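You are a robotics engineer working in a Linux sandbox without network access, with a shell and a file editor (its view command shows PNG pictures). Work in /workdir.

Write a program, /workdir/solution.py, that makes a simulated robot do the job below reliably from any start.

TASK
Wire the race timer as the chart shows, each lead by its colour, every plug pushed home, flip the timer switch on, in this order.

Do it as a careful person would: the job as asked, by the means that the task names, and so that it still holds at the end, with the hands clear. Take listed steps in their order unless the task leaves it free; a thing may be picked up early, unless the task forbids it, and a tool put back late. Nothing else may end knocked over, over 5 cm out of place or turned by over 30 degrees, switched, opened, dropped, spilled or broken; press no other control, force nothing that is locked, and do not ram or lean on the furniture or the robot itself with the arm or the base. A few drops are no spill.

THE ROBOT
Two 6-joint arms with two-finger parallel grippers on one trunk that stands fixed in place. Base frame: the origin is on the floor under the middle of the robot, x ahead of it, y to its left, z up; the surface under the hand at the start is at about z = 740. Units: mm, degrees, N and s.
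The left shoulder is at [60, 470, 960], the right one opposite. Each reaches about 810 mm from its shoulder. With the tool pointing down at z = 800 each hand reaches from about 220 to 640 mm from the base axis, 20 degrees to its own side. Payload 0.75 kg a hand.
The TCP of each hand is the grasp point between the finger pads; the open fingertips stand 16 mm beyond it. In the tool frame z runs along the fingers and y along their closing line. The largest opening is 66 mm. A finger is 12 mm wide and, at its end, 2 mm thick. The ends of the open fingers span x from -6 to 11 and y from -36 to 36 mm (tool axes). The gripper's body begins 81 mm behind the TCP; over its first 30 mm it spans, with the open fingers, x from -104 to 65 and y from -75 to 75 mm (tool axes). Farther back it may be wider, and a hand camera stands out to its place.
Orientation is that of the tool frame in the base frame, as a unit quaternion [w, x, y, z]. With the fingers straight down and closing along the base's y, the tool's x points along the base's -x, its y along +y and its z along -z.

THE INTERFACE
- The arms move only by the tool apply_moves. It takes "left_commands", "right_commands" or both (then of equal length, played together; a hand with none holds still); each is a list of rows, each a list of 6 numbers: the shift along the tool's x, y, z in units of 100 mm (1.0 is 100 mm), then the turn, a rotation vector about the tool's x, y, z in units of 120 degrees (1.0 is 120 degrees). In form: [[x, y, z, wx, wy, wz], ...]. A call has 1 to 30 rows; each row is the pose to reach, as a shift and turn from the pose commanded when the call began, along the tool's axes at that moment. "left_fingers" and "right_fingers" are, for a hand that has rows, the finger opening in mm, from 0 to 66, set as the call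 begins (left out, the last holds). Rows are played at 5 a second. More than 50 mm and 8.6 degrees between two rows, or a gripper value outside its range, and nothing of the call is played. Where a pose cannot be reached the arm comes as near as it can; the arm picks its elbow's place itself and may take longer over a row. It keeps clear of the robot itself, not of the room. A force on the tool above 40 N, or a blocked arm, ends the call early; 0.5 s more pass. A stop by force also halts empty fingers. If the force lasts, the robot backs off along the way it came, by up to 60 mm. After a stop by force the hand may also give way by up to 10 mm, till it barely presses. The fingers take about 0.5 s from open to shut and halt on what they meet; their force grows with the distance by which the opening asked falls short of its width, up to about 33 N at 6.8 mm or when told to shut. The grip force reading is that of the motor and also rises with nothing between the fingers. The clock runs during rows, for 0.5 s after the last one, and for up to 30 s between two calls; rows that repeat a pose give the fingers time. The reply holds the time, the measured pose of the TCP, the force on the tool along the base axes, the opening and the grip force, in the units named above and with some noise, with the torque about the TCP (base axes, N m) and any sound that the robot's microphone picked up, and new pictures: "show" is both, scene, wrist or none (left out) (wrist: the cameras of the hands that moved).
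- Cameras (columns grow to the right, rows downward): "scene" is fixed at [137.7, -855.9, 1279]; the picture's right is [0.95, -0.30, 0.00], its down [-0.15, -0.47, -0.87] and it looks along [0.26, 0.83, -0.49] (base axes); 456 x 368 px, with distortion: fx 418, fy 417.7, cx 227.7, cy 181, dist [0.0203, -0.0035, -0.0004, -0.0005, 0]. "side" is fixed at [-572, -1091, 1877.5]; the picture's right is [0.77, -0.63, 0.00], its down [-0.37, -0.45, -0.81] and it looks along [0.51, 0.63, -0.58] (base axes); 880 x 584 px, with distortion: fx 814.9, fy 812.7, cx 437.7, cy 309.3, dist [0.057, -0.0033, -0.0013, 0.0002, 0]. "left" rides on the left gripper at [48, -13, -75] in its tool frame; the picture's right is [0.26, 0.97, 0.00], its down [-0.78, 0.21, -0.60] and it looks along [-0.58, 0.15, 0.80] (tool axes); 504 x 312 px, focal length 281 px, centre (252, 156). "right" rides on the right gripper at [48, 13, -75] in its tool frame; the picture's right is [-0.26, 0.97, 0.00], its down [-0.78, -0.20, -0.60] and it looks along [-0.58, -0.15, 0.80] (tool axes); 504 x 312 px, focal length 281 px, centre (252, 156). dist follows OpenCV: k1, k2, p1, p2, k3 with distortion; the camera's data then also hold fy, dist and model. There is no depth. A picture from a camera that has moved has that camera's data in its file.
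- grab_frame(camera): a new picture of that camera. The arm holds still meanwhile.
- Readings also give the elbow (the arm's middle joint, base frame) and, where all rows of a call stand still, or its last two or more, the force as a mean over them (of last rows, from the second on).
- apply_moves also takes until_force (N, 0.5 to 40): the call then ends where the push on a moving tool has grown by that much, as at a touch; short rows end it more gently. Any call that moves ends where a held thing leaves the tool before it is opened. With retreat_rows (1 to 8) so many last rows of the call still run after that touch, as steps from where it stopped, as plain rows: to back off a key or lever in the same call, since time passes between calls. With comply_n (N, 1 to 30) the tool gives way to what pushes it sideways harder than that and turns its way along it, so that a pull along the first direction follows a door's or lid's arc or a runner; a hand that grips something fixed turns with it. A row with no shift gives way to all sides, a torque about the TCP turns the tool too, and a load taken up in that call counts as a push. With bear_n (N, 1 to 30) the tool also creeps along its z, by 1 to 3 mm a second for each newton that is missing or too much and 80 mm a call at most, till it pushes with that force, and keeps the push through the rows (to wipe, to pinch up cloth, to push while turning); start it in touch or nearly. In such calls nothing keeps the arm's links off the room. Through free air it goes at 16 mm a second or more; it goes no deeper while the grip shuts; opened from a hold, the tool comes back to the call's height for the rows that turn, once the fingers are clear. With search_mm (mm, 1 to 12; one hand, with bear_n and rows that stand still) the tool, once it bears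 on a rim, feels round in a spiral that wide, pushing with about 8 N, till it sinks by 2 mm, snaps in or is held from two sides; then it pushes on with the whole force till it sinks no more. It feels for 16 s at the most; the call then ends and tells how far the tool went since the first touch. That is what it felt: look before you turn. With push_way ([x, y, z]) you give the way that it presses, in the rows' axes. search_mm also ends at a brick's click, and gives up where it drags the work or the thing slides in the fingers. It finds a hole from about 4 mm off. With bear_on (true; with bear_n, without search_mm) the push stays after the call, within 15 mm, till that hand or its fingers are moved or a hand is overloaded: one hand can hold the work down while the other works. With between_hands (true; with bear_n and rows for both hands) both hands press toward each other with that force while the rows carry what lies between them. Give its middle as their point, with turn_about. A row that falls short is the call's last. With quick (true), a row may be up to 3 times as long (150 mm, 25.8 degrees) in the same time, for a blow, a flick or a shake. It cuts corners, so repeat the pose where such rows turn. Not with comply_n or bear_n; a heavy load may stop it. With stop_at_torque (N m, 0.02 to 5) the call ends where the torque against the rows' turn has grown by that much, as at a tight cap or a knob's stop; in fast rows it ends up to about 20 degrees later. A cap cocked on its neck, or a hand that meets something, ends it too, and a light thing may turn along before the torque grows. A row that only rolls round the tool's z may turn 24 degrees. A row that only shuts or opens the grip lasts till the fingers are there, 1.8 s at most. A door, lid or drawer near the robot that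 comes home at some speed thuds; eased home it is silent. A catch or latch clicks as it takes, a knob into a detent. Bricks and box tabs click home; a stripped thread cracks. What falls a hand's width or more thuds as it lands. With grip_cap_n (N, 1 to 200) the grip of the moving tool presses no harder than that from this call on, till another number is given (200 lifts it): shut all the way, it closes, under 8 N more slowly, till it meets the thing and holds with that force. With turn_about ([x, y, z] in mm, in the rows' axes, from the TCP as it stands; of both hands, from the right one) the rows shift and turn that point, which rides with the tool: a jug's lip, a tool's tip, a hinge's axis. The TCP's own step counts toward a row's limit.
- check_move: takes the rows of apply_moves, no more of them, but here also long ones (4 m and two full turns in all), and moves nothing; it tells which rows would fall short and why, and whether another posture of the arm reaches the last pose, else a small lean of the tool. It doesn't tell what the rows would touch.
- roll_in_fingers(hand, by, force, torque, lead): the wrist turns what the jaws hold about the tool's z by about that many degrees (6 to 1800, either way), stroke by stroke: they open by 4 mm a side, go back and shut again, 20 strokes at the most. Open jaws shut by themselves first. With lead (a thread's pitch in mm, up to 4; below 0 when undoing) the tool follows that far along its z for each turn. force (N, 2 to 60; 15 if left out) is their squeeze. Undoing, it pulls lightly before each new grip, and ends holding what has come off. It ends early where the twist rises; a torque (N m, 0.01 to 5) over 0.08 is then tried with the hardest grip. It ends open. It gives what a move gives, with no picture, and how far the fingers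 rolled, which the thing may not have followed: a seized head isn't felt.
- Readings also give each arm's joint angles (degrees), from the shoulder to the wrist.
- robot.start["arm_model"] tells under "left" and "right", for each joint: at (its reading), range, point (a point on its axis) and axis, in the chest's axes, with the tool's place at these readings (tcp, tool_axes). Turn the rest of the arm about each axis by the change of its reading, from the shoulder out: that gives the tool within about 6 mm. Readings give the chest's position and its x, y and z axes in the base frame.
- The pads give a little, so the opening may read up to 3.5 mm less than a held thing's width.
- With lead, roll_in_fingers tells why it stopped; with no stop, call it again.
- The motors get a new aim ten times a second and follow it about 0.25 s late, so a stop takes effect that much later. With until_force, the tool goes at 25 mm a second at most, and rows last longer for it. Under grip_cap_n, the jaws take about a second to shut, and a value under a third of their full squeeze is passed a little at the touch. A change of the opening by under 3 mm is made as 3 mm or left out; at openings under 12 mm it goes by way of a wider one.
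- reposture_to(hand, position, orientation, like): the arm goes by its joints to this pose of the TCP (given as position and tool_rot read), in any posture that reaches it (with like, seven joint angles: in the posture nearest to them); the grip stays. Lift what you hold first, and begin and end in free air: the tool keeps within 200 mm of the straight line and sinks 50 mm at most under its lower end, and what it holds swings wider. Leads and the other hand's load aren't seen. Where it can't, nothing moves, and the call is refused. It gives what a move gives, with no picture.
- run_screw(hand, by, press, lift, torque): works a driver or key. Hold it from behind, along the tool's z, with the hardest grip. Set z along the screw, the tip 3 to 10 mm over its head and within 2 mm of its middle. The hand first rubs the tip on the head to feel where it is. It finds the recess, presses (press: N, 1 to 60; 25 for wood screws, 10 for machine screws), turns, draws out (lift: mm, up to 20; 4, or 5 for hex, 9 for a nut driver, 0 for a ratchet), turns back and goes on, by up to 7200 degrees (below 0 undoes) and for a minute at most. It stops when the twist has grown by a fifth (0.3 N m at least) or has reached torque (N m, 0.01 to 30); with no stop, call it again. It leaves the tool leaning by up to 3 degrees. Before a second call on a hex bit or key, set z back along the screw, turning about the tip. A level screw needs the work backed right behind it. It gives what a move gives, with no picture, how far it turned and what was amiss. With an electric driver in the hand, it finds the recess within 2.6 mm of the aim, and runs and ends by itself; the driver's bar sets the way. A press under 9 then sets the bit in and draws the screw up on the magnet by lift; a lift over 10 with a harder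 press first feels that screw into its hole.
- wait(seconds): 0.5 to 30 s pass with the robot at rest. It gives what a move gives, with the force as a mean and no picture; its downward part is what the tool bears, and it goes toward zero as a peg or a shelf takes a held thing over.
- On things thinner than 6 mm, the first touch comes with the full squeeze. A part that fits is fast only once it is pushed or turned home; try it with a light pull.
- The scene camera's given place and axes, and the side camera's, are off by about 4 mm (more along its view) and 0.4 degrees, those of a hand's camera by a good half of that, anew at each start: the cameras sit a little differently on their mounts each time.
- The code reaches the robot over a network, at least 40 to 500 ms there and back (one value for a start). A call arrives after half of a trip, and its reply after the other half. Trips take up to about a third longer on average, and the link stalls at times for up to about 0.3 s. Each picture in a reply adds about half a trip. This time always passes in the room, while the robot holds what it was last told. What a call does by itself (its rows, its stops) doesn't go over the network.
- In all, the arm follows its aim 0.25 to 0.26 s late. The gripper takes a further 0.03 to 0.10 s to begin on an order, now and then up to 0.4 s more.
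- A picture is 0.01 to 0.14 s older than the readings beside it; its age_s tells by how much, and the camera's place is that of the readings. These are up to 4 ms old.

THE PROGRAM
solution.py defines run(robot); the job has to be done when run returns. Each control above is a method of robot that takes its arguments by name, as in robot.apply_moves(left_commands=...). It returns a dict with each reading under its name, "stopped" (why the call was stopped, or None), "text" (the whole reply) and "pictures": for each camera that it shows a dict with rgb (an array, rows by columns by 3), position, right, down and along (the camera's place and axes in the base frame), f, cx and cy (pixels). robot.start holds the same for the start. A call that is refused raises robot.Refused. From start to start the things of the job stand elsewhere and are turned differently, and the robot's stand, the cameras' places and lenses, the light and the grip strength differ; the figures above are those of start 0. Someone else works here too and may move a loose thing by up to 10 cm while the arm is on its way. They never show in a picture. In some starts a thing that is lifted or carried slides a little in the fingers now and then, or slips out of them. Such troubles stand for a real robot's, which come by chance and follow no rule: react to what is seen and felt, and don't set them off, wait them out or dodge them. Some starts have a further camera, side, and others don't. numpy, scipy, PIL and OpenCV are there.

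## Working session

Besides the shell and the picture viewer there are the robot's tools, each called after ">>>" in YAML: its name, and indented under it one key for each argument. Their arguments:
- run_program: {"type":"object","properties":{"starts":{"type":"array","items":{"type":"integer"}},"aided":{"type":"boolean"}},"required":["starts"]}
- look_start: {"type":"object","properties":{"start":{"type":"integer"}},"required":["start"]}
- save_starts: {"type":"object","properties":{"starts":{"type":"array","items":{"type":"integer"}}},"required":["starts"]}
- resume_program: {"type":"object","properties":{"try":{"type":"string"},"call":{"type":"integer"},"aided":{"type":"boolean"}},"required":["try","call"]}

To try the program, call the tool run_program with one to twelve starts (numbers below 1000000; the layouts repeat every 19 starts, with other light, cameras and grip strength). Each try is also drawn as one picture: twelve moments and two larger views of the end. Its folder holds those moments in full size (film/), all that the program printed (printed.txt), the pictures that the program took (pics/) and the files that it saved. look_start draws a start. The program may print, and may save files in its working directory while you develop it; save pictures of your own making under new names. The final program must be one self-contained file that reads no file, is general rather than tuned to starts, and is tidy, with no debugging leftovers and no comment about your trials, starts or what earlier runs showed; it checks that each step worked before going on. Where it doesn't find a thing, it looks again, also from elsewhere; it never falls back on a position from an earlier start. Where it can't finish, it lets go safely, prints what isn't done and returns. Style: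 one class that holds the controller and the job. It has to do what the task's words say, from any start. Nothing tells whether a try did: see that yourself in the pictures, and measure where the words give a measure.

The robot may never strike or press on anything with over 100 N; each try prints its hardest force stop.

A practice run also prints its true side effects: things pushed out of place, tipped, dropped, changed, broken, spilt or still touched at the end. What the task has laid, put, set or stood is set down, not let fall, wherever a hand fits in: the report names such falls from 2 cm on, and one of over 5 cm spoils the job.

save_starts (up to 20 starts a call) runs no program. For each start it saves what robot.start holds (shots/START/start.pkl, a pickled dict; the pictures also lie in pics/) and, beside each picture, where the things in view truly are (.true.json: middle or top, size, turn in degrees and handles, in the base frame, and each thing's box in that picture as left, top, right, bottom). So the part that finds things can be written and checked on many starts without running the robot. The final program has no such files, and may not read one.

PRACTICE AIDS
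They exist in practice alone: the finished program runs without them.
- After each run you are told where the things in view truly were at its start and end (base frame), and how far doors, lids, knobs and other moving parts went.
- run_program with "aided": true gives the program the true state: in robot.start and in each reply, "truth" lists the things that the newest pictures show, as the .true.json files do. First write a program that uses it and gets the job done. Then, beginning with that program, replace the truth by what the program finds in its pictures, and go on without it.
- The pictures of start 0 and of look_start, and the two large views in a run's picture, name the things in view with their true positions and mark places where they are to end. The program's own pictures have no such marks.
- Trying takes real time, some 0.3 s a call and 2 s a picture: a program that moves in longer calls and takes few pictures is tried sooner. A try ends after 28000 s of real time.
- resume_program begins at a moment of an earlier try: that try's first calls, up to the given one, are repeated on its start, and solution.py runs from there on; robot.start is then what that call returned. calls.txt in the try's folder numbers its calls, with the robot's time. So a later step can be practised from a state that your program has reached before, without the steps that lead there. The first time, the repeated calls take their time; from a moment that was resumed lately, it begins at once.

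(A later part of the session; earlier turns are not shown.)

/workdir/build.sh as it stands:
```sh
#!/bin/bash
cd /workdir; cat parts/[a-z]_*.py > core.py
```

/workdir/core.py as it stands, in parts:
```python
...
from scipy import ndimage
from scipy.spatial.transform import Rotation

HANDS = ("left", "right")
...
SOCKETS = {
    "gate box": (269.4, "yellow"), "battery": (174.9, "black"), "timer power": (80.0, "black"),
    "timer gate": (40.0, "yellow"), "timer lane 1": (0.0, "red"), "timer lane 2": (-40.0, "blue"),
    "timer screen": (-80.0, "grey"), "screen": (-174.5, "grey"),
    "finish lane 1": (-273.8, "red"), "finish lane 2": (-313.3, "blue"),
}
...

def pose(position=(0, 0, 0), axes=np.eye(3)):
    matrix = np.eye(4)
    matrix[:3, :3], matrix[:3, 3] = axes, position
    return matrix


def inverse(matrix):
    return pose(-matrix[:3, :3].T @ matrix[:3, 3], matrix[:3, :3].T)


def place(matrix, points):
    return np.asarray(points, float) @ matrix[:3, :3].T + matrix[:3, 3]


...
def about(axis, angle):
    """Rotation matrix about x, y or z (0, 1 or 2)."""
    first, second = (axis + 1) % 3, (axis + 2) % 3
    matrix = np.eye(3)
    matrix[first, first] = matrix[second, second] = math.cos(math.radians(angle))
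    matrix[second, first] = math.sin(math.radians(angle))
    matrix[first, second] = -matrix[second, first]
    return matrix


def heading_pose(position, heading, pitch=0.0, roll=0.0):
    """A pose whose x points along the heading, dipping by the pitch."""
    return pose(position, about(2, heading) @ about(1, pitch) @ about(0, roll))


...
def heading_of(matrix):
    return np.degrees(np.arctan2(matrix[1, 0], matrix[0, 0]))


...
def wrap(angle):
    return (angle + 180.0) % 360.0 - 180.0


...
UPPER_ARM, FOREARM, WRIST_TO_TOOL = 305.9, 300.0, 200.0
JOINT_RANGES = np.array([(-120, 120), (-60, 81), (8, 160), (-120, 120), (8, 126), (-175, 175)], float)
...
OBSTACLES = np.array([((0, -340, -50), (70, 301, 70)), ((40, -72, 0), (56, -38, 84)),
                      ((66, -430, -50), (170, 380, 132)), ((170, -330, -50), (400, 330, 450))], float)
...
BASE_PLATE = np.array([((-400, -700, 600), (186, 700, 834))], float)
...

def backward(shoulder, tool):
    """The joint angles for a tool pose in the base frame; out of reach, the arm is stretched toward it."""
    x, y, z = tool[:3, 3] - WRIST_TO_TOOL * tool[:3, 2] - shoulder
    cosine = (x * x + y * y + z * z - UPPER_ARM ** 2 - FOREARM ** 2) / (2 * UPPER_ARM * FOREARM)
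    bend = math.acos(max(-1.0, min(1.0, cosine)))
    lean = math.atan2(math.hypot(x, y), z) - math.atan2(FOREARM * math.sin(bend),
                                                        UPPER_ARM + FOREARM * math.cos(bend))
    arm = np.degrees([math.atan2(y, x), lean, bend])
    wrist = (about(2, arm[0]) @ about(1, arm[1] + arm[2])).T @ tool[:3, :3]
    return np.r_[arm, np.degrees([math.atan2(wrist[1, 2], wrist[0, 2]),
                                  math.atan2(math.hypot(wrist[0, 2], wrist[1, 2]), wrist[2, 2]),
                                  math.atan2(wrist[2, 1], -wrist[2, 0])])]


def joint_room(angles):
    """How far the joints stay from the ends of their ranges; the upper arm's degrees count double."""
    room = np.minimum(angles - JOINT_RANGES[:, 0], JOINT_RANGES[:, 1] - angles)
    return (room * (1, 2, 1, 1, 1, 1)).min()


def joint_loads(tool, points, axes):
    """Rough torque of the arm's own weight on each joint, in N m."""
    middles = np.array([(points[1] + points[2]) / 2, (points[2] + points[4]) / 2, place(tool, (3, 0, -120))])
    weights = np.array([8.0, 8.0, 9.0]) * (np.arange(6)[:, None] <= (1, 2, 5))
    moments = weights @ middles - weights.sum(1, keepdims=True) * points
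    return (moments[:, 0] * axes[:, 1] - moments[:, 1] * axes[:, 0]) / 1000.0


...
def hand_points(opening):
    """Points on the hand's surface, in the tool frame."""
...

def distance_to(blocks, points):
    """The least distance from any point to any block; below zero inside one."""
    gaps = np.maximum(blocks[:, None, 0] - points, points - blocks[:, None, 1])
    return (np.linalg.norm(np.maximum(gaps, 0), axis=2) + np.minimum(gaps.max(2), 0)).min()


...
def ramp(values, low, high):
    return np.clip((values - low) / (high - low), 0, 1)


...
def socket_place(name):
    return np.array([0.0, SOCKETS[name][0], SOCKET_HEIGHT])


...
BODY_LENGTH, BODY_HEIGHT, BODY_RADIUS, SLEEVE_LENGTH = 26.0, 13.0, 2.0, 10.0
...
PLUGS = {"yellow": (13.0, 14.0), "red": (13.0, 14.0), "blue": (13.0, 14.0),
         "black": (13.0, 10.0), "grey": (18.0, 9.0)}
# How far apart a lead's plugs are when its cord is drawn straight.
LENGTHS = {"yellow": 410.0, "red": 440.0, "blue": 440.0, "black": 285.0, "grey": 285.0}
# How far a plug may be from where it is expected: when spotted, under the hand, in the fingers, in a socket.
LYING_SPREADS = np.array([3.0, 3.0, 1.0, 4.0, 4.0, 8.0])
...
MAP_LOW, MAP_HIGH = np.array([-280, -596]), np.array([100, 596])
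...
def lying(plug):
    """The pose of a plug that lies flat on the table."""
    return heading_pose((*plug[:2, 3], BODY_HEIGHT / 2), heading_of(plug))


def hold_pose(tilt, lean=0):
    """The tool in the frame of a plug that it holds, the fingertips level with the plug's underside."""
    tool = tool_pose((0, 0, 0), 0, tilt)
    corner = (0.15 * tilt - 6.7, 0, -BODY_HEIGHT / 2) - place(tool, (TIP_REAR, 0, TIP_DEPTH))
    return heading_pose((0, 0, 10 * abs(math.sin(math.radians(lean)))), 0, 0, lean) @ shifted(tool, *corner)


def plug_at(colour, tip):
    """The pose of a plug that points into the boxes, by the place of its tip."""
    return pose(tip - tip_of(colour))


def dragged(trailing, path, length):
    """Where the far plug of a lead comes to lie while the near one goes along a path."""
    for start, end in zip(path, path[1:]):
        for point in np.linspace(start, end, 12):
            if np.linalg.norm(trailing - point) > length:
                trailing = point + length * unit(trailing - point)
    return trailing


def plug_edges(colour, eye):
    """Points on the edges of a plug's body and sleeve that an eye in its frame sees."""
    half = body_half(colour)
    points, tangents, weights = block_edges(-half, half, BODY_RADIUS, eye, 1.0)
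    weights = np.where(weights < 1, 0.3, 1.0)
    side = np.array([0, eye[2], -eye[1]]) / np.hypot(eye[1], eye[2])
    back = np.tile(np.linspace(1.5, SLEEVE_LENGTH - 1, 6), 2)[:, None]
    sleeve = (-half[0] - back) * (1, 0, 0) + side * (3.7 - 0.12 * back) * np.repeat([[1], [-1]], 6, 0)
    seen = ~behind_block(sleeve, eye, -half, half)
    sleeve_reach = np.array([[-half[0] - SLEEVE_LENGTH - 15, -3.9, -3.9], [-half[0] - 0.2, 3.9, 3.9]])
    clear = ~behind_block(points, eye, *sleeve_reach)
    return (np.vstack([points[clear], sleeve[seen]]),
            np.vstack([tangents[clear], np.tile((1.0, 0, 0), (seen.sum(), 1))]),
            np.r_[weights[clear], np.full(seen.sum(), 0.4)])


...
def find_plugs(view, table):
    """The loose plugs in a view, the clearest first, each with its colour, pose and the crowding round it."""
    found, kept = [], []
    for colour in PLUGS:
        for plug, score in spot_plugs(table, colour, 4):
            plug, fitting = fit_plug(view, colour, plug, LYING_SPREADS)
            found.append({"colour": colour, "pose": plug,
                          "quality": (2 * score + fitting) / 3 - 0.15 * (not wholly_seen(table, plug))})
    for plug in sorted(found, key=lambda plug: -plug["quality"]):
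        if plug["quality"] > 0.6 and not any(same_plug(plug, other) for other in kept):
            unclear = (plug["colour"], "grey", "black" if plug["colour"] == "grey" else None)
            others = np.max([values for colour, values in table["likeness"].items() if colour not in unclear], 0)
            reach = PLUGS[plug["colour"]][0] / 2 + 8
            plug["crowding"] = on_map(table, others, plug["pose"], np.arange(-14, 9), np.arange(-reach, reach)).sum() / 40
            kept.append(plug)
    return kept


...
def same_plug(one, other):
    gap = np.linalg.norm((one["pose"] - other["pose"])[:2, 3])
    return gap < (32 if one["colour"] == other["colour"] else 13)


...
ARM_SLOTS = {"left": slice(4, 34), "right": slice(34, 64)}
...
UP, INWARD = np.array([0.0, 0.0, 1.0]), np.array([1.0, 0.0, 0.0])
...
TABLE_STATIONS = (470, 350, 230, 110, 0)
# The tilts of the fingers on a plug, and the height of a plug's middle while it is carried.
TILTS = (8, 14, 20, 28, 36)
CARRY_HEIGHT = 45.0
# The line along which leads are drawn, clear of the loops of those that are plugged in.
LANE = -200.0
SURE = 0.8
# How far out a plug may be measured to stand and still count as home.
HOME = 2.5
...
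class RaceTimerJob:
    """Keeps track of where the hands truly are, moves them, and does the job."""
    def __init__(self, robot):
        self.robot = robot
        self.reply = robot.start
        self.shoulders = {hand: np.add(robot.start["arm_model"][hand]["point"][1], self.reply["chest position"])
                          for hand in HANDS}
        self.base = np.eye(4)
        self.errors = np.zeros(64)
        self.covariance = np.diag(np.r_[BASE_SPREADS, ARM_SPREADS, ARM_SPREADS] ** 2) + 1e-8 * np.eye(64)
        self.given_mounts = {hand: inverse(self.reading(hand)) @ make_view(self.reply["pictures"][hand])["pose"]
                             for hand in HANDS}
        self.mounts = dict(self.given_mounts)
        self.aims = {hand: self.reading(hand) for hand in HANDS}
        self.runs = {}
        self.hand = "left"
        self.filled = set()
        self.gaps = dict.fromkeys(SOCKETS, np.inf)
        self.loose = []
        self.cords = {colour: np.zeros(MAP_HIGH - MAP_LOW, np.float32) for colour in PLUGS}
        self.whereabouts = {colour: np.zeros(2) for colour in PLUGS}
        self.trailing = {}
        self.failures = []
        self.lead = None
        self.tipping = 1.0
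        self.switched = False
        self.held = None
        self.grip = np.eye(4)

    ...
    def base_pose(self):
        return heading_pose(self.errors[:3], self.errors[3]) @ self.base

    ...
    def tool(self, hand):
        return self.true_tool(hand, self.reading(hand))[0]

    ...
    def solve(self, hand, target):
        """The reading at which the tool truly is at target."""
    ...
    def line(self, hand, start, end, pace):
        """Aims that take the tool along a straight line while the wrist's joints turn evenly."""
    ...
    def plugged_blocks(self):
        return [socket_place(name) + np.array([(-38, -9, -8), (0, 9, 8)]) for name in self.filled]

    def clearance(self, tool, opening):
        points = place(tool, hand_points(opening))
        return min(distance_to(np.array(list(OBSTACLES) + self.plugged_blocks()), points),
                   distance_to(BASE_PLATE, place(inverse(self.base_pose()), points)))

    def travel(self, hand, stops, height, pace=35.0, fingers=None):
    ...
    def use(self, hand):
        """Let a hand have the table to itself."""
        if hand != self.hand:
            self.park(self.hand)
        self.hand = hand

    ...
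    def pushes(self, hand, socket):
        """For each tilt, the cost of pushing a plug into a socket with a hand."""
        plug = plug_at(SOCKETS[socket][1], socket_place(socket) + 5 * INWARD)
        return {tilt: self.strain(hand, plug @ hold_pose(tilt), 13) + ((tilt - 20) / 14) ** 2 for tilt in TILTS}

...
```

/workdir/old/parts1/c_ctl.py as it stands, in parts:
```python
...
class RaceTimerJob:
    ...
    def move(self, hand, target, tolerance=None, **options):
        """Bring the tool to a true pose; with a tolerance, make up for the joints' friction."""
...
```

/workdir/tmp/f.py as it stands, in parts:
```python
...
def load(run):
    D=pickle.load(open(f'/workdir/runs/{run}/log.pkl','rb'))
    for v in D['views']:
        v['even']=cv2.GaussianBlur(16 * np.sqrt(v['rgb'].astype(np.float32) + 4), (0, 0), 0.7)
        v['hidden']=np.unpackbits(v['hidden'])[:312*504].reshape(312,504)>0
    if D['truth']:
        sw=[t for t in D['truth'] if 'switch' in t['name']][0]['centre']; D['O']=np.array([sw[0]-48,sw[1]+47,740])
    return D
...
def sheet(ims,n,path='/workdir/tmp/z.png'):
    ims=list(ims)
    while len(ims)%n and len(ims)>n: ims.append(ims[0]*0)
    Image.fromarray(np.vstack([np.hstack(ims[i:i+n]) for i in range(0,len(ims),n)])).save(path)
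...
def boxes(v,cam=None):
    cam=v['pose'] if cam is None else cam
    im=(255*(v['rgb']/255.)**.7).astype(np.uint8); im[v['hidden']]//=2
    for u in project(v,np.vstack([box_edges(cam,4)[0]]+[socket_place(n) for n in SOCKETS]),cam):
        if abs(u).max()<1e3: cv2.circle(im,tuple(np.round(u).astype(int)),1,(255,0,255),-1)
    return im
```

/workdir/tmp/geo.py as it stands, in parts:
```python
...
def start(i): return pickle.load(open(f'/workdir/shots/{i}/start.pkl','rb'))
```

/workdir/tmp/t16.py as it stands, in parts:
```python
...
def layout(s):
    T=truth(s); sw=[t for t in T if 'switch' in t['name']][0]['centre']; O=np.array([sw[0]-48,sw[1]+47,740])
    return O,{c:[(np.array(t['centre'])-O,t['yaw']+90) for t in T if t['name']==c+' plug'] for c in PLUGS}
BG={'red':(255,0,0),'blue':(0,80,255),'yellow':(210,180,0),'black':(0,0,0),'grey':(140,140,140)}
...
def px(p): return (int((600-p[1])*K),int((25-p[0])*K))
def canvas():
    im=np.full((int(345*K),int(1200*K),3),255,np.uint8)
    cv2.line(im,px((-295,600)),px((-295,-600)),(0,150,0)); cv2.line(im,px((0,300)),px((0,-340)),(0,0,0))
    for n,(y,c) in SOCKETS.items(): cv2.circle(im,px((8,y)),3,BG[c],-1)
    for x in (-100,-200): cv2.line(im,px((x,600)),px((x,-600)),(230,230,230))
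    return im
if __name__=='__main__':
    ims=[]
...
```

```bash
cd /workdir; export OMP_NUM_THREADS=1 OPENBLAS_NUM_THREADS=1
python - <<'E'
s=open('parts/a_geo.py').read()
s=s.replace('''def pose(position=(0, 0, 0), axes=np.eye(3)):
    matrix = np.eye(4)
    matrix[:3, :3], matrix[:3, 3] = axes, position
    return matrix
''','''def pose(position=(0, 0, 0), axes=np.eye(3)):
    matrix = np.zeros(np.broadcast_shapes(np.shape(position)[:-1], np.shape(axes)[:-2]) + (4, 4))
    matrix[..., :3, :3], matrix[..., :3, 3], matrix[..., 3, 3] = axes, position, 1
    return matrix
''')
s=s.replace('''    """Rotation matrix about x, y or z (0, 1 or 2)."""
    first, second = (axis + 1) % 3, (axis + 2) % 3
    matrix = np.eye(3)
    matrix[first, first] = matrix[second, second] = math.cos(math.radians(angle))
    matrix[second, first] = math.sin(math.radians(angle))
    matrix[first, second] = -matrix[second, first]
    return matrix
''','''    """Rotation matrix (or matrices) about x, y or z (0, 1 or 2)."""
    first, second = (axis + 1) % 3, (axis + 2) % 3
    matrix = np.zeros(np.shape(angle) + (3, 3))
    matrix[..., axis, axis] = 1
    matrix[..., first, first] = matrix[..., second, second] = np.cos(np.radians(angle))
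    matrix[..., second, first] = np.sin(np.radians(angle))
    matrix[..., first, second] = -matrix[..., second, first]
    return matrix
''')
a=s.index('def backward(');b=s.index('def joint_loads(')
s=s[:a]+'''def backward(shoulder, tool):
    """The joint angles for tool poses in the base frame; out of reach, the arm is stretched toward them."""
    x, y, z = np.moveaxis(tool[..., :3, 3] - WRIST_TO_TOOL * tool[..., :3, 2] - shoulder, -1, 0)
    cosine = (x * x + y * y + z * z - UPPER_ARM ** 2 - FOREARM ** 2) / (2 * UPPER_ARM * FOREARM)
    bend = np.arccos(np.clip(cosine, -1, 1))
    lean = np.arctan2(np.hypot(x, y), z) - np.arctan2(FOREARM * np.sin(bend), UPPER_ARM + FOREARM * np.cos(bend))
    swivel = np.arctan2(y, x)
    wrist = about(1, -np.degrees(lean + bend)) @ about(2, -np.degrees(swivel)) @ tool[..., :3, :3]
    x, y, z = np.moveaxis(wrist[..., 2], -1, 0)
    return np.degrees(np.stack([swivel, lean, bend, np.arctan2(y, x), np.arctan2(np.hypot(x, y), z),
                                np.arctan2(wrist[..., 2, 1], -wrist[..., 2, 0])], -1))


def joint_room(angles):
    """How far the joints stay from the ends of their ranges; the upper arm's degrees count double."""
    room = np.minimum(angles - JOINT_RANGES[:, 0], JOINT_RANGES[:, 1] - angles)
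    return (room * (1, 2, 1, 1, 1, 1)).min(-1)


'''+s[b:]
a=s.index('def distance_to(')
s=s[:a]+'''def hand_clearance(blocks, tool, opening):
    """The least distance from the hand to any block, for one or many poses; below zero inside one."""
    points = np.float32(tool[..., :3, :3] @ hand_points(opening).T + tool[..., :3, 3:])
    gaps = (np.maximum(low - points, points - high) for low, high in np.float32(blocks)[..., None])
    return np.min([(np.linalg.norm(np.maximum(gap, 0), axis=-2) + np.minimum(gap.max(-2), 0)).min(-1)
                   for gap in gaps], 0)
'''
s=s.replace("from scipy.spatial.transform","from scipy.spatial import KDTree\nfrom scipy.spatial.transform")
open('parts/a_geo.py','w').write(s)

s=open('parts/c_plug.py').read()
a=s.index('def dragged(');b=s.index('def plug_edges(')
s=s[:a]+s[b:]
s=s.replace('''# How far apart a lead's plugs are when its cord is drawn straight.
LENGTHS = {"yellow": 410.0, "red": 440.0, "blue": 440.0, "black": 285.0, "grey": 285.0}
''','')
s=s.replace('''def plug_edges(''','''def home_pose(socket):
    return plug_at(SOCKETS[socket][1], socket_place(socket) + (PLUGS[SOCKETS[socket][1]][1], 0, 0))


def plug_edges(''',1)
open('parts/c_plug.py','w').write(s)

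s=open('parts/d_ctl.py').read()
s=s.replace('''        points = place(tool, hand_points(opening))
        return min(distance_to(np.array(list(OBSTACLES) + self.plugged_blocks()), points),
                   distance_to(BASE_PLATE, place(inverse(self.base_pose()), points)))
''','''        return np.minimum(hand_clearance(list(OBSTACLES) + self.plugged_blocks(), tool, opening),
                          hand_clearance(BASE_PLATE, inverse(self.base_pose()) @ tool, opening))
''')
s=s.replace('''        self.cords = {colour: np.zeros(MAP_HIGH - MAP_LOW, np.float32) for colour in PLUGS}
        self.whereabouts = {colour: np.zeros(2) for colour in PLUGS}
        self.trailing = {}
        self.failures = []
        self.lead = None
''','''        self.cords = {}
        self.ends = {}
        self.shifts = dict.fromkeys(PLUGS, 0)
        self.failures = []
''')
s=s.replace('''# The line along which leads are drawn, clear of the loops of those that are plugged in.
LANE = -200.0
SURE = 0.8
''','''# The order of the leads: each is drawn in over the loops of those before it, and has to wait outside them.
ORDER = ("blue", "grey", "red", "yellow", "black")
# The quality from which a sighting of a plug is trusted.
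SURE = 0.8
''')
open('parts/e_ctl.py','w').write(s)
E
rm parts/d_ctl.py; mv parts/e_job.py old/e_job_v019.py
cat > parts/d_cord.py <<'E'


# ---------------------------------------------------------------- how the cords lie

# A spot is a plug's x, y and heading. A cord is a row of points from one plug's middle to the other's.
LINKS = 14
# How far apart the plugs of a straight lead are, how far its loop reaches once it is plugged in,
# and how far out that loop hangs high enough to catch a plug that is carried past.
LENGTHS = {"yellow": 399.0, "red": 428.0, "blue": 428.0, "black": 273.0, "grey": 273.0}
LOOP_REACH = {"yellow": 165.0, "red": 165.0, "blue": 165.0, "black": 138.0, "grey": 138.0}
LOOP_ALOFT = {"yellow": 115.0, "red": 115.0, "blue": 115.0, "black": 170.0, "grey": 170.0}
# The length over which a cord's stiffness matches its friction, and a plug's friction as a length of cord.
BENDING_LENGTH, PLUG_FRICTION = 105.0, 130.0
TABLE_EDGE, TABLE_END = -276.0, 600.0


def toward(heading):
    return np.stack([np.cos(np.radians(heading)), np.sin(np.radians(heading))], -1)


def bearing(vectors):
    return np.degrees(np.arctan2(vectors[..., 1], vectors[..., 0]))


def spot_of(plug):
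    return np.r_[plug[:2, 3], heading_of(plug)]


def spot_pose(spots, height=BODY_HEIGHT / 2):
    return heading_pose(np.multiply(spots, (1, 1, 0)) + (0, 0, height), np.asarray(spots)[..., 2])


def end_spots(cords):
    """The spots of the plugs at the start and at the end of cords."""
    ends = cords[..., [0, -1], :]
    return np.concatenate([ends, bearing(ends - cords[..., [1, -2], :])[..., None]], -1)


def resample(path, count):
    """So many evenly spaced points along a path."""
    arc = np.r_[0, np.cumsum(np.linalg.norm(np.diff(path, axis=0), axis=1) + 1e-6)]
    return np.transpose([np.interp(np.linspace(0, arc[-1], count), arc, values) for values in path.T])


def lay_cord(one, other, length):
    """The smooth curve of about the cord's length that joins the rear ends of plugs at two spots."""
    share, handles = np.linspace(0, 1, 43)[:, None], np.linspace(0.2, 2.5, 47)[:, None, None] * length
    curves = ((1 - share) ** 2 * ((1 + 2 * share) * one[:2] - share * handles * toward(one[2]))
              + share ** 2 * ((3 - 2 * share) * other[:2] - (1 - share) * handles * toward(other[2])))
    lengths = np.linalg.norm(np.diff(curves, axis=1), axis=2).sum(1)
    return resample(curves[np.argmin(abs(lengths - length) + 0.007 * abs(handles.ravel() - length))], LINKS + 1)


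def drag(cord, paths, anchored):
    """The shapes that a cord takes while its first plug goes along each of many paths of spots.

    The cord is a springy chain that the table's friction holds back; its far plug may be anchored in a socket.
    """
    link = np.linalg.norm(np.diff(cord, axis=0), axis=1).mean()
    friction = np.ones(LINKS + 1)
    friction[-2:] += np.array([300, 300] if anchored else [0.2, 0.8]) * PLUG_FRICTION / link
    bends = np.diff(np.eye(LINKS), axis=0)
    springs = (BENDING_LENGTH / link) ** 3 * bends.T @ bends
    farther = np.maximum.outer(np.arange(1, LINKS), np.arange(1, LINKS))
    angles = np.unwrap(np.radians(np.r_[paths[0, 0, 2] + 180, bearing(np.diff(cord[1:], axis=0))]))
    angles = np.tile(angles, (len(paths), 1))

    def shape(held):
        return np.cumsum(np.concatenate([held[:, None, :2], link * toward(np.degrees(angles))], 1), 1)

    def beyond(values):
        return np.cumsum(values[:, :0:-1], 1)[:, ::-1]

    shapes = [shape(paths[:, 0])]
    for held in np.swapaxes(paths, 0, 1)[1:]:
        angles[:, 0] = np.radians(held[:, 2] + 180)
        for least_slip in (0.3, 0.1, 0.03):
            slips = (shape(held) - shapes[-1]) / link
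            weights = friction / np.maximum(np.linalg.norm(slips, axis=2), least_slip)
            pulls = beyond(weights * (slips @ (1, 1j))) * np.exp(-1j * angles)
            hessian = (beyond(weights)[:, farther] * np.cos(angles[:, 1:, None] - angles[:, None, 1:])
                       + springs[1:, 1:] + abs(pulls.real[:, 1:, None]) * np.eye(LINKS - 1))
            torques = pulls.imag + angles @ springs
            angles[:, 1:] -= np.clip(np.linalg.solve(hessian, torques[:, 1:, None])[..., 0], -0.3, 0.3)
        shapes.append(shape(held))
    return np.swapaxes(shapes, 0, 1)


def winding(cords):
    """Through how many degrees cords bend in all."""
    return abs(wrap(np.diff(bearing(np.diff(cords, axis=-2))))).sum(-1)


def distance_from(cord, points):
    return KDTree(resample(cord, 60)).query(points)[0]


def loop_depth(colour, points):
    """How deep points lie within the loop that a lead makes once it is plugged in; below zero outside it."""
    low, high = sorted(y for y, wanted in SOCKETS.values() if wanted == colour)
    radius = min((high - low) / 2, 120)
    beyond = radius + np.stack([-points[..., 0] - LOOP_REACH[colour],
                                np.maximum(low - points[..., 1], points[..., 1] - high)], -1)
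    return radius - np.linalg.norm(np.maximum(beyond, 0), axis=-1) - np.minimum(beyond.max(-1), 0)


def edge_room(points):
    return np.minimum(points[..., 0] - TABLE_EDGE, TABLE_END - abs(points[..., 1]))


def excess(values, allowed, scale):
    """A cost that is zero up to what is allowed, and one at a scale beyond that."""
    return np.maximum(0, (values - allowed) / scale) ** 2


def way_out(spot):
    """Where a plug is once it is drawn back from the boxes."""
    return np.r_[min(spot[0], -85), spot[1:]]


def shifting_paths(start, far):
    """Paths of spots that take a plug to anywhere on the table, heading away from its lead's far end."""
    paths, out = [], way_out(start)
    for x, y, swing in itertools.product((-225, -205, -175, -145, -115, -85, -55), range(-560, 561, 40), (-25, 0, 25)):
        goal = np.array([x, y, wrap(bearing(np.subtract((x, y), far)) + swing)])
        between = out + (goal - out) / 3
        paths.append([start, out, between, goal])
        if abs(x - out[0]) > 40 and abs(y - out[1]) > 150:
            paths.append([start, out, np.r_[x, between[1:]], goal])
    return np.array(paths)


def plugging_paths(start, far, socket):
    """Paths of spots that take a plug into a socket: straight, or by a curve that draws the lead along."""
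    home, out = spot_of(home_pose(socket)), way_out(start)
    before, side = home * (0, 1, 0) - (92, 0, 0), np.sign(home[1] - far[1])
    paths = [[start, out, out + (before - out) / 3, (out + before) / 2, before, home]]
    for x, past, heading in itertools.product((-115, -145, -175, -205), range(-80, 201, 40), (25, 50, 75)):
        turning = np.array([x, home[1] + side * past, side * heading])
        paths.append([start, out, np.r_[x, (out + (turning - out) / 3)[1:]], turning, before, home])
    return np.array(paths)
E
cat > parts/f_plan.py <<'E'

    # ------------------------------------------------------------ planning

    def empty_sockets(self, colour):
        """The empty sockets of a lead, from left to right."""
        return [name for name in SOCKETS if SOCKETS[name][1] == colour and name not in self.filled]

    def waiting(self):
        return [colour for colour in ORDER if self.empty_sockets(colour)]

    def plugged(self, apart_from):
        return [colour for colour in ORDER if len(self.empty_sockets(colour)) < 2 and colour != apart_from]

    def strain(self, hand, tools, opening):
        """How awkward poses of the tool are: zero if at ease, above 10 if out of the question."""
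        room = joint_room(self.angles(hand, inverse(self.base_pose()) @ tools) - self.errors[ARM_SLOTS[hand]][:6])
        clearance = self.clearance(tools, opening)
        return np.where(room < 5, 20 - room, excess(-room, -25, 10) + excess(-clearance, -12, 4) + 10 * (clearance < 2))

    def pushes(self, hand, socket):
        """For each tilt, the cost of pushing a plug into a socket with a hand."""
        plug = plug_at(SOCKETS[socket][1], socket_place(socket) + 5 * INWARD)
        return self.strain(hand, plug @ HOLDS, 13) + ((TILTS - 20) / 14) ** 2

    def takes(self, spots, sockets):
        """The least cost of taking plugs at spots: for any use, then for each of the sockets in the same grip."""
        grips = [self.strain(hand, spot_pose(spots)[:, None] @ HOLDS[::2], 30) for hand in HANDS]
        uses = [np.zeros((2, 3))] + [np.array([self.pushes(hand, socket)[::2] for hand in HANDS]) for socket in sockets]
        return [np.minimum((grips + use[:, None]).min((0, 2)), 7) for use in uses]

    def intrusion(self, cords, colours):
        """How far cords, and the room that the fingers need round their plugs, reach into the loops of leads."""
        room = np.r_[32, np.zeros(LINKS - 1), 32]
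        return np.max([np.full(cords.shape[:-2], -99.0)]
                      + [(loop_depth(colour, cords) + room).max(-1) for colour in colours], 0)

    def clutter(self, colour, points):
        """How closely other leads lie round places for a plug of a lead."""
        return sum(ramp(distance_from(cord, points), 38, 12) for other, cord in self.cords.items() if other != colour)

    def sweep_cost(self, colour, shapes, allowed_winding):
        """The cost of what a lead does on its way: bending, nearing the table's edge, catching other leads."""
        held, far = shapes[:, :, 0], shapes[:, :, -1]
        steps = np.linalg.norm(np.diff(far, axis=1, prepend=far[:, :1]), axis=2)
        cost = excess(winding(shapes).max(1), allowed_winding, 45) + np.linalg.norm(np.diff(held, axis=1), axis=2).sum(1) / 500
        cost += excess(-edge_room(far).min(1), -50, 15) + excess(-edge_room(shapes).min((1, 2)), -20, 15)
        for other, cord in self.cords.items():
            if other != colour:
                cost += np.minimum((steps * ramp(distance_from(cord, far), 22, 10)).sum(1) / 50, 2)
        for other in self.plugged(colour):
            cost += np.minimum((steps * ramp(loop_depth(other, far), -25, 0)).sum(1) / 8, 12)
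            cost += 6 * (ramp(abs(loop_depth(other, held)), 32, 15) * (held[..., 0] > -LOOP_ALOFT[other])).max(1)
        return cost

    def rest_cost(self, colour, cords):
        """The cost of leaving a lead lying so: with its plugs hard to get at, or on the plugs of other leads."""
        cost = 0.0
        for other in self.waiting():
            if other != colour and other in self.cords:
                for end in self.cords[other][[0, -1]]:
                    middles = np.concatenate([cords, (cords[:, 1:] + cords[:, :-1]) / 2], 1)
                    cost += 1.5 * ramp(np.linalg.norm(middles - end, axis=2).min(1), 35, 15)
        return cost + 1.5 * self.clutter(colour, cords[:, -1]) + excess(-edge_room(cords[:, -1]), -100, 45)

    def plugging_ways(self, colour, cord, socket):
        """Paths into a socket for the plug at a cord's start, the shapes that the cord takes, and their costs."""
        others = [name for name in self.empty_sockets(colour) if name != socket]
        paths = plugging_paths(end_spots(cord)[0], cord[-1], socket)
        shapes = drag(cord, np.array([resample(path, 24) for path in paths]), not others)
        cost, far = self.sweep_cost(colour, shapes, 140 if others else 220), end_spots(shapes[:, -1])[:, 1]
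        for other in others:
            crossed = (far[:, 1] - SOCKETS[socket][0]) * (SOCKETS[other][0] - SOCKETS[socket][0]) < 0
            cost += 6 * crossed + self.takes(far, [other])[1] + self.rest_cost(colour, shapes[:, -1])
            cost += sum(6 * ramp(loop_depth(lead, far), -60, -15) for lead in self.plugged(colour))
        return paths[:, :-1], shapes, cost

    def shifting_ways(self, colour, cord, hands):
        """Paths to other places for the plug at a cord's start, the shapes that the cord takes, and their costs."""
        sockets, paths = self.empty_sockets(colour), shifting_paths(end_spots(cord)[0], cord[-1])
        goals = spot_pose(paths[:, -1])[:, None] @ HOLDS[::2]
        paths = paths[np.min([self.strain(hand, goals, 26).min(1) for hand in hands], 0) < 6]
        shapes = drag(cord, np.array([resample(path, 24) for path in paths]), len(sockets) == 1)
        cords, ends = shapes[:, -1], end_spots(shapes[:, -1])
        cost = self.sweep_cost(colour, shapes, 100 if len(sockets) == 2 else 220) + self.rest_cost(colour, cords)
        cost += 3 + self.shifts[colour] + 2.5 * self.clutter(colour, cords[:, 0]) + excess(-edge_room(cords[:, 0]), -100, 45)
        loops = set(ORDER[:ORDER.index(colour)]) | set(self.plugged(colour))
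        if len(sockets) == 1:
            cost += sum(6 * ramp(loop_depth(lead, cords[:, 0]), -60, -15) for lead in self.plugged(colour))
            return paths, shapes, cost + self.takes(ends[:, 0], sockets)[1]
        onward = []
        for end, other in ((ends[:, 0], ends[:, 1]), (ends[:, 1], ends[:, 0])):
            anyhow, to_left, to_right = self.takes(end, sockets)
            on_left = end[:, 1] > other[:, 1]
            ahead = np.where(on_left, SOCKETS[sockets[0]][0] - end[:, 1], end[:, 1] - SOCKETS[sockets[1]][0])
            onward.append(np.minimum(np.where(on_left, to_left, to_right), anyhow + 5) + excess(-ahead, 30, 50) + abs(ahead) / 300)
            cost += anyhow / 3
        return paths, shapes, cost + np.min(onward, 0) + np.sqrt(excess(self.intrusion(cords, loops), -25, 4))

    def carrying_cost(self, colour, hand, holds, paths):
        """The strain of carrying a plug along paths, in each of the holds; an anchored cord must stay slack."""
        cost = self.strain(hand, spot_pose(paths[:, 2:], CARRY_HEIGHT)[:, :, None] @ holds, 26).max(1)
        for socket in self.filled:
            if SOCKETS[socket][1] == colour:
                reach = np.linalg.norm(paths[:, 1:, :2] - socket_place(socket)[:2], axis=2).max(1)
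                cost += excess(reach, LENGTHS[colour] - 45, 8)[:, None]
        return cost

    def gripping_cost(self, hand, plug):
        """For each tilt, the cost of taking a plug where it lies, and the best lean for that."""
        holds = np.array([[hold_pose(tilt, lean) for lean in LEANS] for tilt in TILTS])
        costs = self.strain(hand, lying(plug["pose"]) @ holds, 30) + 0.12 * abs(LEANS)
        cost = costs.min(1) + min(plug["crowding"], 3) + 4 * ramp(plug["quality"], SURE, 0.6)
        cost += sum(8 * ramp(loop_depth(lead, plug["pose"][:2, 3]), -45, -10) for lead in self.plugged(plug["colour"]))
        for failed in self.failures:
            if same_plug(failed["plug"], plug):
                cost += 1 + (failed["hand"] == hand) + (TILTS == failed["tilt"])
        return cost, LEANS[costs.argmin(1)]

    def moves(self, colour, sockets):
        """The best moves with either plug of a lead: to another place, or into one of the sockets."""
        for plug, cord in zip(self.ends[colour], (self.cords[colour], self.cords[colour][::-1])):
            if plug["quality"] == 0 or "socket" in plug:
                continue
            grips = {hand: self.gripping_cost(hand, plug) for hand in HANDS}
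            hands = [hand for hand in HANDS if grips[hand][0].min() < 8 + min(cost.min() for cost, _ in grips.values())]
            unseen = min(end["quality"] for end in self.ends[colour]) == 0
            for socket in [None] + sockets:
                paths, shapes, cost = self.plugging_ways(colour, cord, socket) if socket else self.shifting_ways(colour, cord, hands)
                if unseen:
                    cost += 10 if socket else 5 * (np.linalg.norm(shapes[:, -1, -1] - cord[-1], axis=1) < 70)
                for hand in hands:
                    costs = cost[:, None] + grips[hand][0] + self.carrying_cost(colour, hand, HOLDS, paths)
                    costs += self.pushes(hand, socket) if socket else abs(TILTS - 15) / 20
                    way, tilt = np.unravel_index(costs.argmin(), costs.shape)
                    yield {"cost": costs.min(), "plug": plug, "hand": hand, "tilt": TILTS[tilt], "socket": socket,
                           "lean": grips[hand][1][tilt], "path": paths[way], "shapes": shapes[way]}

    def next_move(self):
        """Clear away any lead that a loop would cover; when there is none, go on with the next lead."""
        waiting = self.waiting()
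        in_the_way = [colour for rank, colour in enumerate(waiting) if colour in self.ends and self.shifts[colour] < 4
                      and len(self.empty_sockets(colour)) == 2 and self.intrusion(self.cords[colour], waiting[:rank]) > 0]
        moves = [move for colour in in_the_way for move in self.moves(colour, [])]
        for colour in waiting:
            if colour in self.ends and not moves:
                moves = list(self.moves(colour, self.empty_sockets(colour)))
        if not moves:
            raise RuntimeError("no loose plug is in sight")
        return min(moves, key=lambda move: move["cost"])
E
python - <<'E'
s=open('/workdir/parts/e_ctl.py').read()
s=s.replace('''# The tilts of the fingers on a plug, and the height of a plug's middle while it is carried.
TILTS = (8, 14, 20, 28, 36)
''','''# The tilts and sideways leans of the fingers on a plug, and the height of a plug's middle while it is carried.
TILTS, LEANS = np.array([8, 14, 20, 28, 36]), np.array([0, -10, 10])
HOLDS = np.array([hold_pose(tilt) for tilt in TILTS])
''')
open('/workdir/parts/e_ctl.py','w').write(s)
E
./build.sh
cat > tmp/sim.py <<'E'
# offline planner rollouts
from t16 import *
import core
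def make(s,jit=0):
    O,L=layout(s); j=RaceTimerJob.__new__(RaceTimerJob); st=pickle.load(open(f'/workdir/shots/{s}/start.pkl','rb'))
    j.shoulders={h:np.add(st['arm_model'][h]['point'][1],st['chest position']) for h in HANDS}; j.base=pose(-O); j.errors=np.zeros(64)
    j.filled=set(); j.failures=[]; j.shifts=dict.fromkeys(PLUGS,0); j.cords={}; j.ends={}; j.hand='left'
    for c,P in L.items():
        S=[]
        for (p,h),(q,_) in zip(P,P[::-1]):
            d=bearing((p-q)[:2]); S.append(np.r_[p[:2],wrap(d+(h-d+90)%180-90)])
        j.cords[c]=lay_cord(*S,LENGTHS[c])
    return j
def see(j):
    for c,cord in j.cords.items():
        j.ends[c]=[dict(colour=c,pose=spot_pose(s),quality=1,crowding=3*float(sum(ramp(distance_from(k,s[:2]),18,8) for o,k in j.cords.items() if o!=c)),**({'socket':1} if any(SOCKETS[n][1]==c and np.hypot(s[0]+13,s[1]-SOCKETS[n][0])<15 for n in j.filled) else {})) for s in end_spots(cord)]
def pic(j,m=None,text=''):
    im=canvas()
    for c,cord in j.cords.items():
        cv2.polylines(im,[np.array([px(p) for p in cord])],False,BG[c],1,cv2.LINE_AA)
        for s in end_spots(cord): cv2.line(im,px(s[:2]-13*toward(s[2])),px(s[:2]+15*toward(s[2])),BG[c],4)
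    if m:
        for k,col in((0,(255,0,255)),(-1,(0,200,200))): cv2.polylines(im,[np.array([px(p) for p in m['shapes'][:,k]])],False,col,1,cv2.LINE_AA)
    cv2.putText(im,text,(2,134),0,.4,(0,0,0)); return im
def rollout(s,ims=None):
    j=make(s); out=[]; tot=0; pl=0
    for n in range(24):
        if not j.waiting(): break
        see(j); m=j.next_move(); c=m['plug']['colour']; far=m['shapes'][:,-1]; steps=np.linalg.norm(np.diff(far,axis=0,prepend=far[:1]),axis=1)
        hit=''.join(o[0].upper() if o!='black' else 'K' for o,k in j.cords.items() if o!=c and (steps*(distance_from(k,far)<12)).sum()>15); pl+=len(hit)
        tot+=m['cost']*bool(m['socket']); t=f"{c[0].upper() if c!='black' else 'K'}{'>' if m['socket'] else '~'}{m['cost']:.0f}"+(f'({hit.lower()})' if hit else ''); out.append(t)
        j.cords[c]=m['shapes'][-1]
        if m['socket']: j.filled.add(m['socket'])
        else: j.shifts[c]+=1
        if ims is not None and (not m['socket'] or j.empty_sockets(c)): ims.append(pic(j,m,f"{s}: {t} {m['hand'][0]}{m['tilt']} {m['socket'] or ''}"))
    print(s,len(out),'%.0f'%tot,pl,' '.join(out),flush=True)
if __name__=='__main__':
    a=sys.argv[1:]
    if a[0].isalpha(): core.ORDER=tuple({'B':'blue','G':'grey','R':'red','Y':'yellow','K':'black'}[k] for k in a.pop(0))
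    ims=[]
    for s in map(int,a): ims.append(pic(make(s),None,str(s))); rollout(s,ims)
    sheet(ims,3)
E
cd tmp; time python sim.py 0 1
```

```text
0 15 59 0 Y~4 R~5 K~7 B>1 B>1 G~9 G~9 G>4 G>16 R>4 R>4 Y>1 Y>1 K>2 K>25
1 14 57 1 Y~4 R~5 K~11 B>4 B>1 G~6 G>2(y) G>16 R>3 R>3 Y>1 Y>1 K>1 K>25
real	0m42.368s
user	0m41.840s
sys	0m0.336s
```

View /workdir/tmp/z.png

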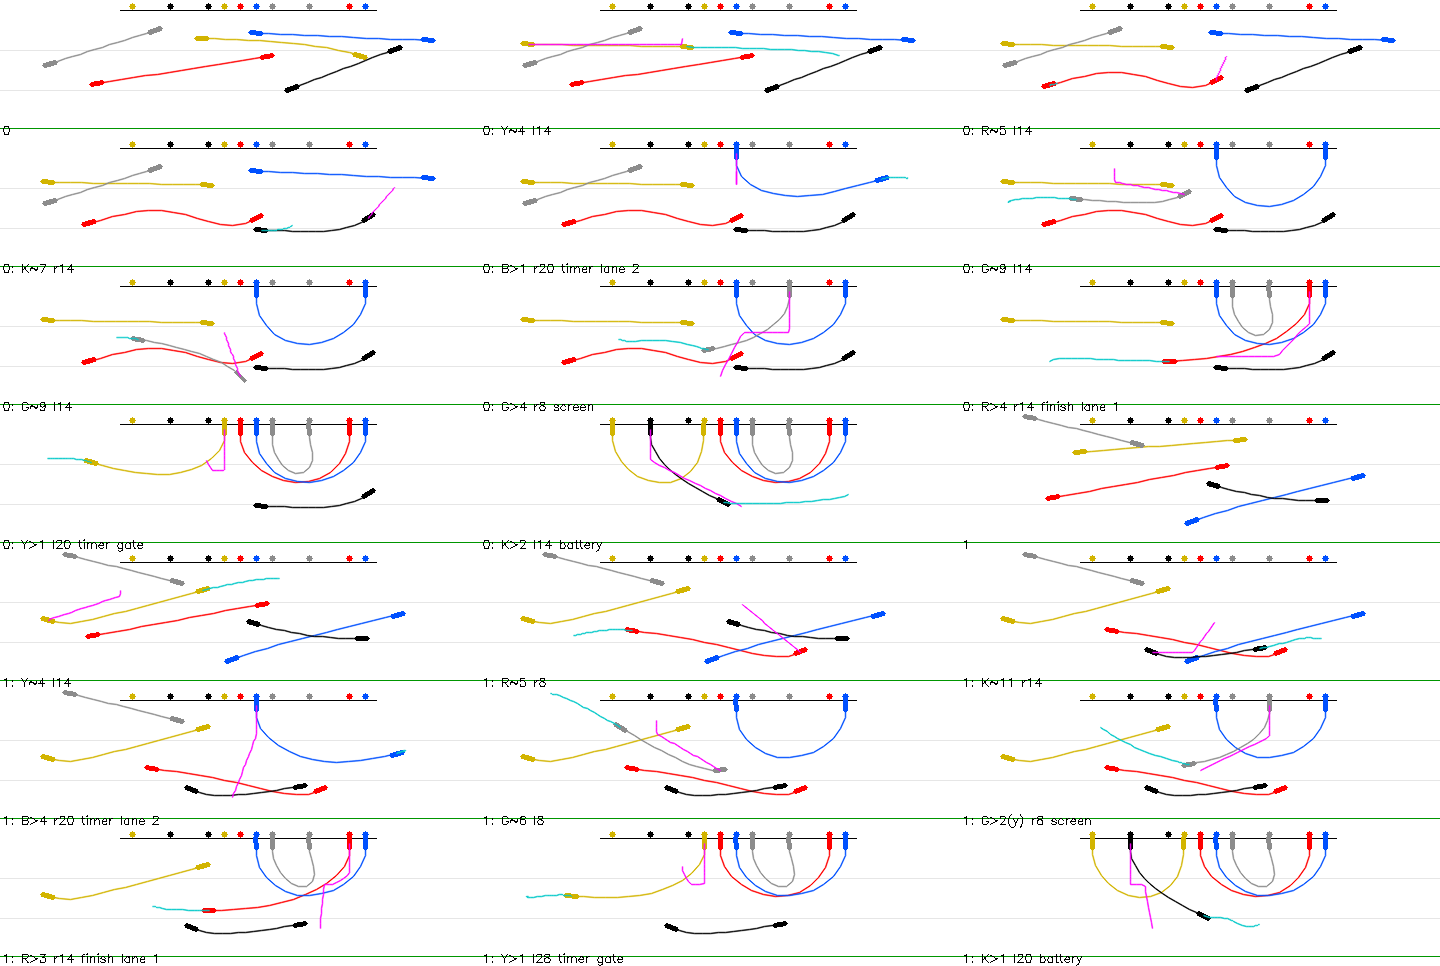

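```bash
cd /workdir; export OMP_NUM_THREADS=1 OPENBLAS_NUM_THREADS=1
python - <<'E'
s=open('parts/f_plan.py').read()
s=s.replace('''                reach = np.linalg.norm(paths[:, 1:, :2] - socket_place(socket)[:2], axis=2).max(1)
                cost += excess(reach, LENGTHS[colour] - 45, 8)[:, None]
''','''                reach = np.linalg.norm(paths[..., :2] - socket_place(socket)[:2], axis=2)
                cost += excess(reach.max(1), max(reach[0, 0], LENGTHS[colour] - 45), 8)[:, None]
''')
a=s.index('    def rest_cost');b=s.index('    def plugging_ways')
s=s[:a]+'''    def rest_cost(self, colour, cords):
        """The cost of leaving a lead lying so: near the edge, across other leads, or with any plug hard to get at."""
        cost = 1.5 * self.clutter(colour, cords[:, -1]) + excess(-edge_room(cords), -105, 28).mean(1)
        points = np.concatenate([cords, (cords[:, 1:] + cords[:, :-1]) / 2], 1)
        for other in self.waiting():
            if other != colour and other in self.cords:
                cost += 1.5 * ramp(distance_from(self.cords[other], points).min(1), 25, 8)
                for end in self.cords[other][[0, -1]]:
                    cost += 2 * ramp(np.linalg.norm(points - end, axis=2).min(1), 35, 15)
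        return cost

'''+s[b:]
s=s.replace('''2.5 * self.clutter(colour, cords[:, 0]) + excess(-edge_room(cords[:, 0]), -100, 45)''','''2.5 * self.clutter(colour, cords[:, 0])''')
s=s.replace('''        loops = set(ORDER[:ORDER.index(colour)]) | set(self.plugged(colour))
''','''        loops = set(self.coming_before(colour)) | set(self.plugged(colour))
''')
s=s.replace('''        return paths, shapes, cost + np.min(onward, 0) + np.sqrt(''','''        cost += excess(winding(cords), 25, 40) + np.min(onward, 0) * (1.0 if colour == self.waiting()[0] else 0.3)
        return paths, shapes, cost + np.sqrt(''')
s=s.replace('''    def plugged(self''','''    def coming_before(self, colour):
        """The leads whose loops a lead has to keep out of for now."""
        waiting = self.waiting()
        return [other for other in waiting[:waiting.index(colour)] if not LAZY or (other in ("yellow", "black")) == (waiting[0] in ("yellow", "black"))]

    def plugged(self''')
s=s.replace("self.intrusion(self.cords[colour], waiting[:rank])","self.intrusion(self.cords[colour], self.coming_before(colour))").replace("for rank, colour in enumerate(waiting)","for colour in waiting")
open('parts/f_plan.py','w').write(s)
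s=open('parts/e_ctl.py').read()
s=s.replace("# The quality from which","LAZY = False\n# The quality from which")
open('parts/e_ctl.py','w').write(s)
s=open('tmp/sim.py').read()
s=s.replace("    if a[0].isalpha():","    if a[0]=='lazy': core.LAZY=a.pop(0)\n    if a[0].isalpha():").replace("tot+=m['cost']*bool(m['socket'])","tot+=m['cost']").replace("    sheet(ims,3)","    if len(a)<4: sheet(ims,3)")
open('tmp/sim.py','w').write(s)
E
./build.sh; cd tmp; (python sim.py BGRYK $(seq 0 18) > s1.txt & python sim.py lazy BRGYK $(seq 0 18) > s2.txt; wait); cat s1.txt; echo; cat s2.txt
```

```text
0 15 52 1 R~4 Y~4 K~7 B>1 B>1 G~9 G~9 G>5(y) G>2 R>4 R>1 Y>1 Y>1 K>2 K>1
1 15 53 2 Y~4 R~5 K~6 B>1 B>1 G~9 G>5(yr) G>2 R>5 R>1 Y>1 Y>1 K~10 K>2 K>1
2 15 55 2 K~6 R~6 Y~9(b) B>1 B>1 G~8 G>5(r) G>2 R~6 R>6 R>1 Y>1 Y>1 K>2 K>1
3 13 37 1 Y~5 R~6 B>1 B>1 G~6 G>2(r) G>2 R>5 R>2 Y>1 Y>1 K>3 K>1
4 14 44 0 Y~5 B>1 B>0 G~5 G>1 G>2 R>7 R>2 Y>1 Y>1 K~11 K~7 K>1 K>1
5 14 39 1 Y~6(b) B>1 B>0 G~6 G>2 G>2 R~5 R>3 R>1 Y>1 Y>1 K~9 K>1 K>1
6 15 51 1 Y~6 R~6 K~6 B>1 B>0 G~9 G>3(r) G>2 R~6 R>5 R>1 Y>1 Y>1 K>2 K>1
7 24 196 0 Y~5 K~6 B>1 B>0 G~9 G>1 G>2 R~5 R>3 R>0 Y>2 Y>0 K~11 K~12 K~13 K~14 K~15 K~16 K>17 K~13 K~11 K~12 K~13 K>13
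8 13 45 3 Y~5 B>1 B>1 G~10(yr) G>3 G>2 R~8 R>7(y) R>0 Y>1 Y>1 K>4 K>1
9 24 251 4 K~5 Y~14(b) B>1 B>1 G~9 G~10 G~11 G~12 G~13 G~14 G~15 G~16 G~17 G~18 G~19 G~20 G>20(yr) G>16 R~8 R>8(y) R>1 Y>2 Y>1 K>2
10 13 39 0 Y~5 B>1 B>1 G~8 G>2 G>2 R>5 R>2 Y>1 Y>1 K~9 K>1 K>1
11 15 54 1 Y~6(b) K~6 B>1 B>0 G~8 G>6 G>3 R~5 R>3 R>0 Y>1 Y>1 K~9 K>2 K>1
12 15 76 1 K~6 Y~23 Y~10 B>2 B>0 G>5(y) G>2 R>4 R>0 Y~7 Y>2 Y>0 K~10 K>2 K>2
13 24 293 4 K~5 Y~6(rb) R~8 B>1 B>0 G~9 G~10 G~11 G~12 G~13 G~14 G~15 G~16 G~17 G~18 G~19 G~20 G>21(yr) G~17 G>15 R~11 R~11 R~12 R~13
14 13 36 1 Y~6(b) B>1 B>1 G~8 G>1 G>2 R>6 R>2 Y>1 Y>1 K~6 K>1 K>1
15 14 41 2 Y~7 B>1 B>1 G~6 G>2(y) G>2 R~6 R>6(y) R>1 Y>1 Y>1 K~7 K>1 K>1
16 14 41 0 Y~4 R~5 B>1 B>1 G~8 G>5 G>2 R>4 R>1 Y>1 Y>1 K~7 K>1 K>1
17 14 34 0 Y~4 B>1 B>0 G~5 G>1 G>2 R~6 R>4 R>1 Y>1 Y>1 K~6 K>1 K>1
18 15 44 0 Y~5 K~7 B>1 B>1 G~6 G>1 G>2 R~5 R>3 R>1 Y>1 Y>1 K~8 K>1 K>1

0 14 37 1 R~4 Y~4 K~7 B>1 B>1 R>3 R>1 G~8(y) G>3 G>2 Y>1 Y>1 K>2 K>1
1 15 47 1 Y~4 R~5 K~6 B>1 B>1 R>5 R>1 G~7 G>2(y) G>2 Y>1 Y>1 K~10 K>2 K>1
2 14 42 1 K~6 R~6 Y~9(b) B>1 B>1 R>5 R>1 G~6 G>1 G>2 Y>1 Y>1 K>2 K>1
3 13 35 0 Y~5 R~6 B>1 B>1 R>4 R>1 G~6 G>3 G>2 Y>1 Y>1 K>3 K>1
4 14 45 0 Y~5 B>1 B>0 R>5 R>1 G~6 G>2 G>2 Y>1 Y>1 K~11 K~7 K>1 K>1
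5 14 43 1 Y~6(b) B>1 B>0 R~9 R>3 R>1 G~6 G>1 G>2 Y>1 Y>1 K~9 K>1 K>1
6 15 46 0 Y~6 R~6 K~6 B>1 B>0 R~8 R>4 R>1 G~5 G>1 G>2 Y>1 Y>1 K>2 K>1
7 23 193 1 Y~5 K~6 B>1 B>0 R>4 R>0 G~9 G>2(y) G>2 Y>2 Y>0 K~11 K~12 K~13 K~14 K~15 K~16 K>17 K~13 K~11 K~12 K~13 K>13
8 13 44 2 Y~5 B>1 B>1 R~11 R>6(y) R>0 G~8(y) G>3 G>2 Y>1 Y>1 K>4 K>1
9 14 58 2 K~5 Y~14(b) B>1 B>1 R~8 R>8(y) R>1 G~8 G>4 G>2 Y>2 Y>1 K>2 K>1
10 13 35 0 Y~5 B>1 B>1 R>3 R>1 G~6 G>2 G>2 Y>1 Y>1 K~9 K>1 K>1
11 14 43 1 Y~6(b) K~6 B>1 B>0 R>5 R>0 G~6 G>1 G>2 Y>1 Y>1 K~9 K>2 K>1
12 17 83 1 K~6 G~7(y) Y~24 Y~10 B>2 B>0 R>3 R>0 G~5 G>1 G>2 Y~7 Y>2 Y>0 K~10 K>2 K>2
13 24 392 2 K~5 Y~6(rb) R~8 B>1 B>0 R~11 R~11 R~12 R~13 R~14 R~15 R~16 R>17 R~19 R~20 R~21 R~22 R~23 R~24 R~25 R~26 R~27 R~28 R~29
14 13 33 1 Y~6(b) B>1 B>1 R>4 R>1 G~6 G>2 G>2 Y>1 Y>1 K~6 K>1 K>1
15 14 41 2 Y~7 B>1 B>1 R~6 R>6(y) R>1 G~6 G>2(y) G>2 Y>1 Y>1 K~7 K>1 K>1
16 14 35 0 Y~4 R~5 B>1 B>1 R>3 R>1 G~6 G>2 G>2 Y>1 Y>1 K~7 K>1 K>1
17 14 36 0 Y~4 B>1 B>0 R~6 R>3 R>1 G~6 G>2 G>2 Y>1 Y>1 K~6 K>1 K>1
18 15 51 1 Y~5 K~7 B>1 B>1 R~9 R>5(g) R>0 G~6 G>2 G>2 Y>1 Y>1 K~8 K>1 K>1
```

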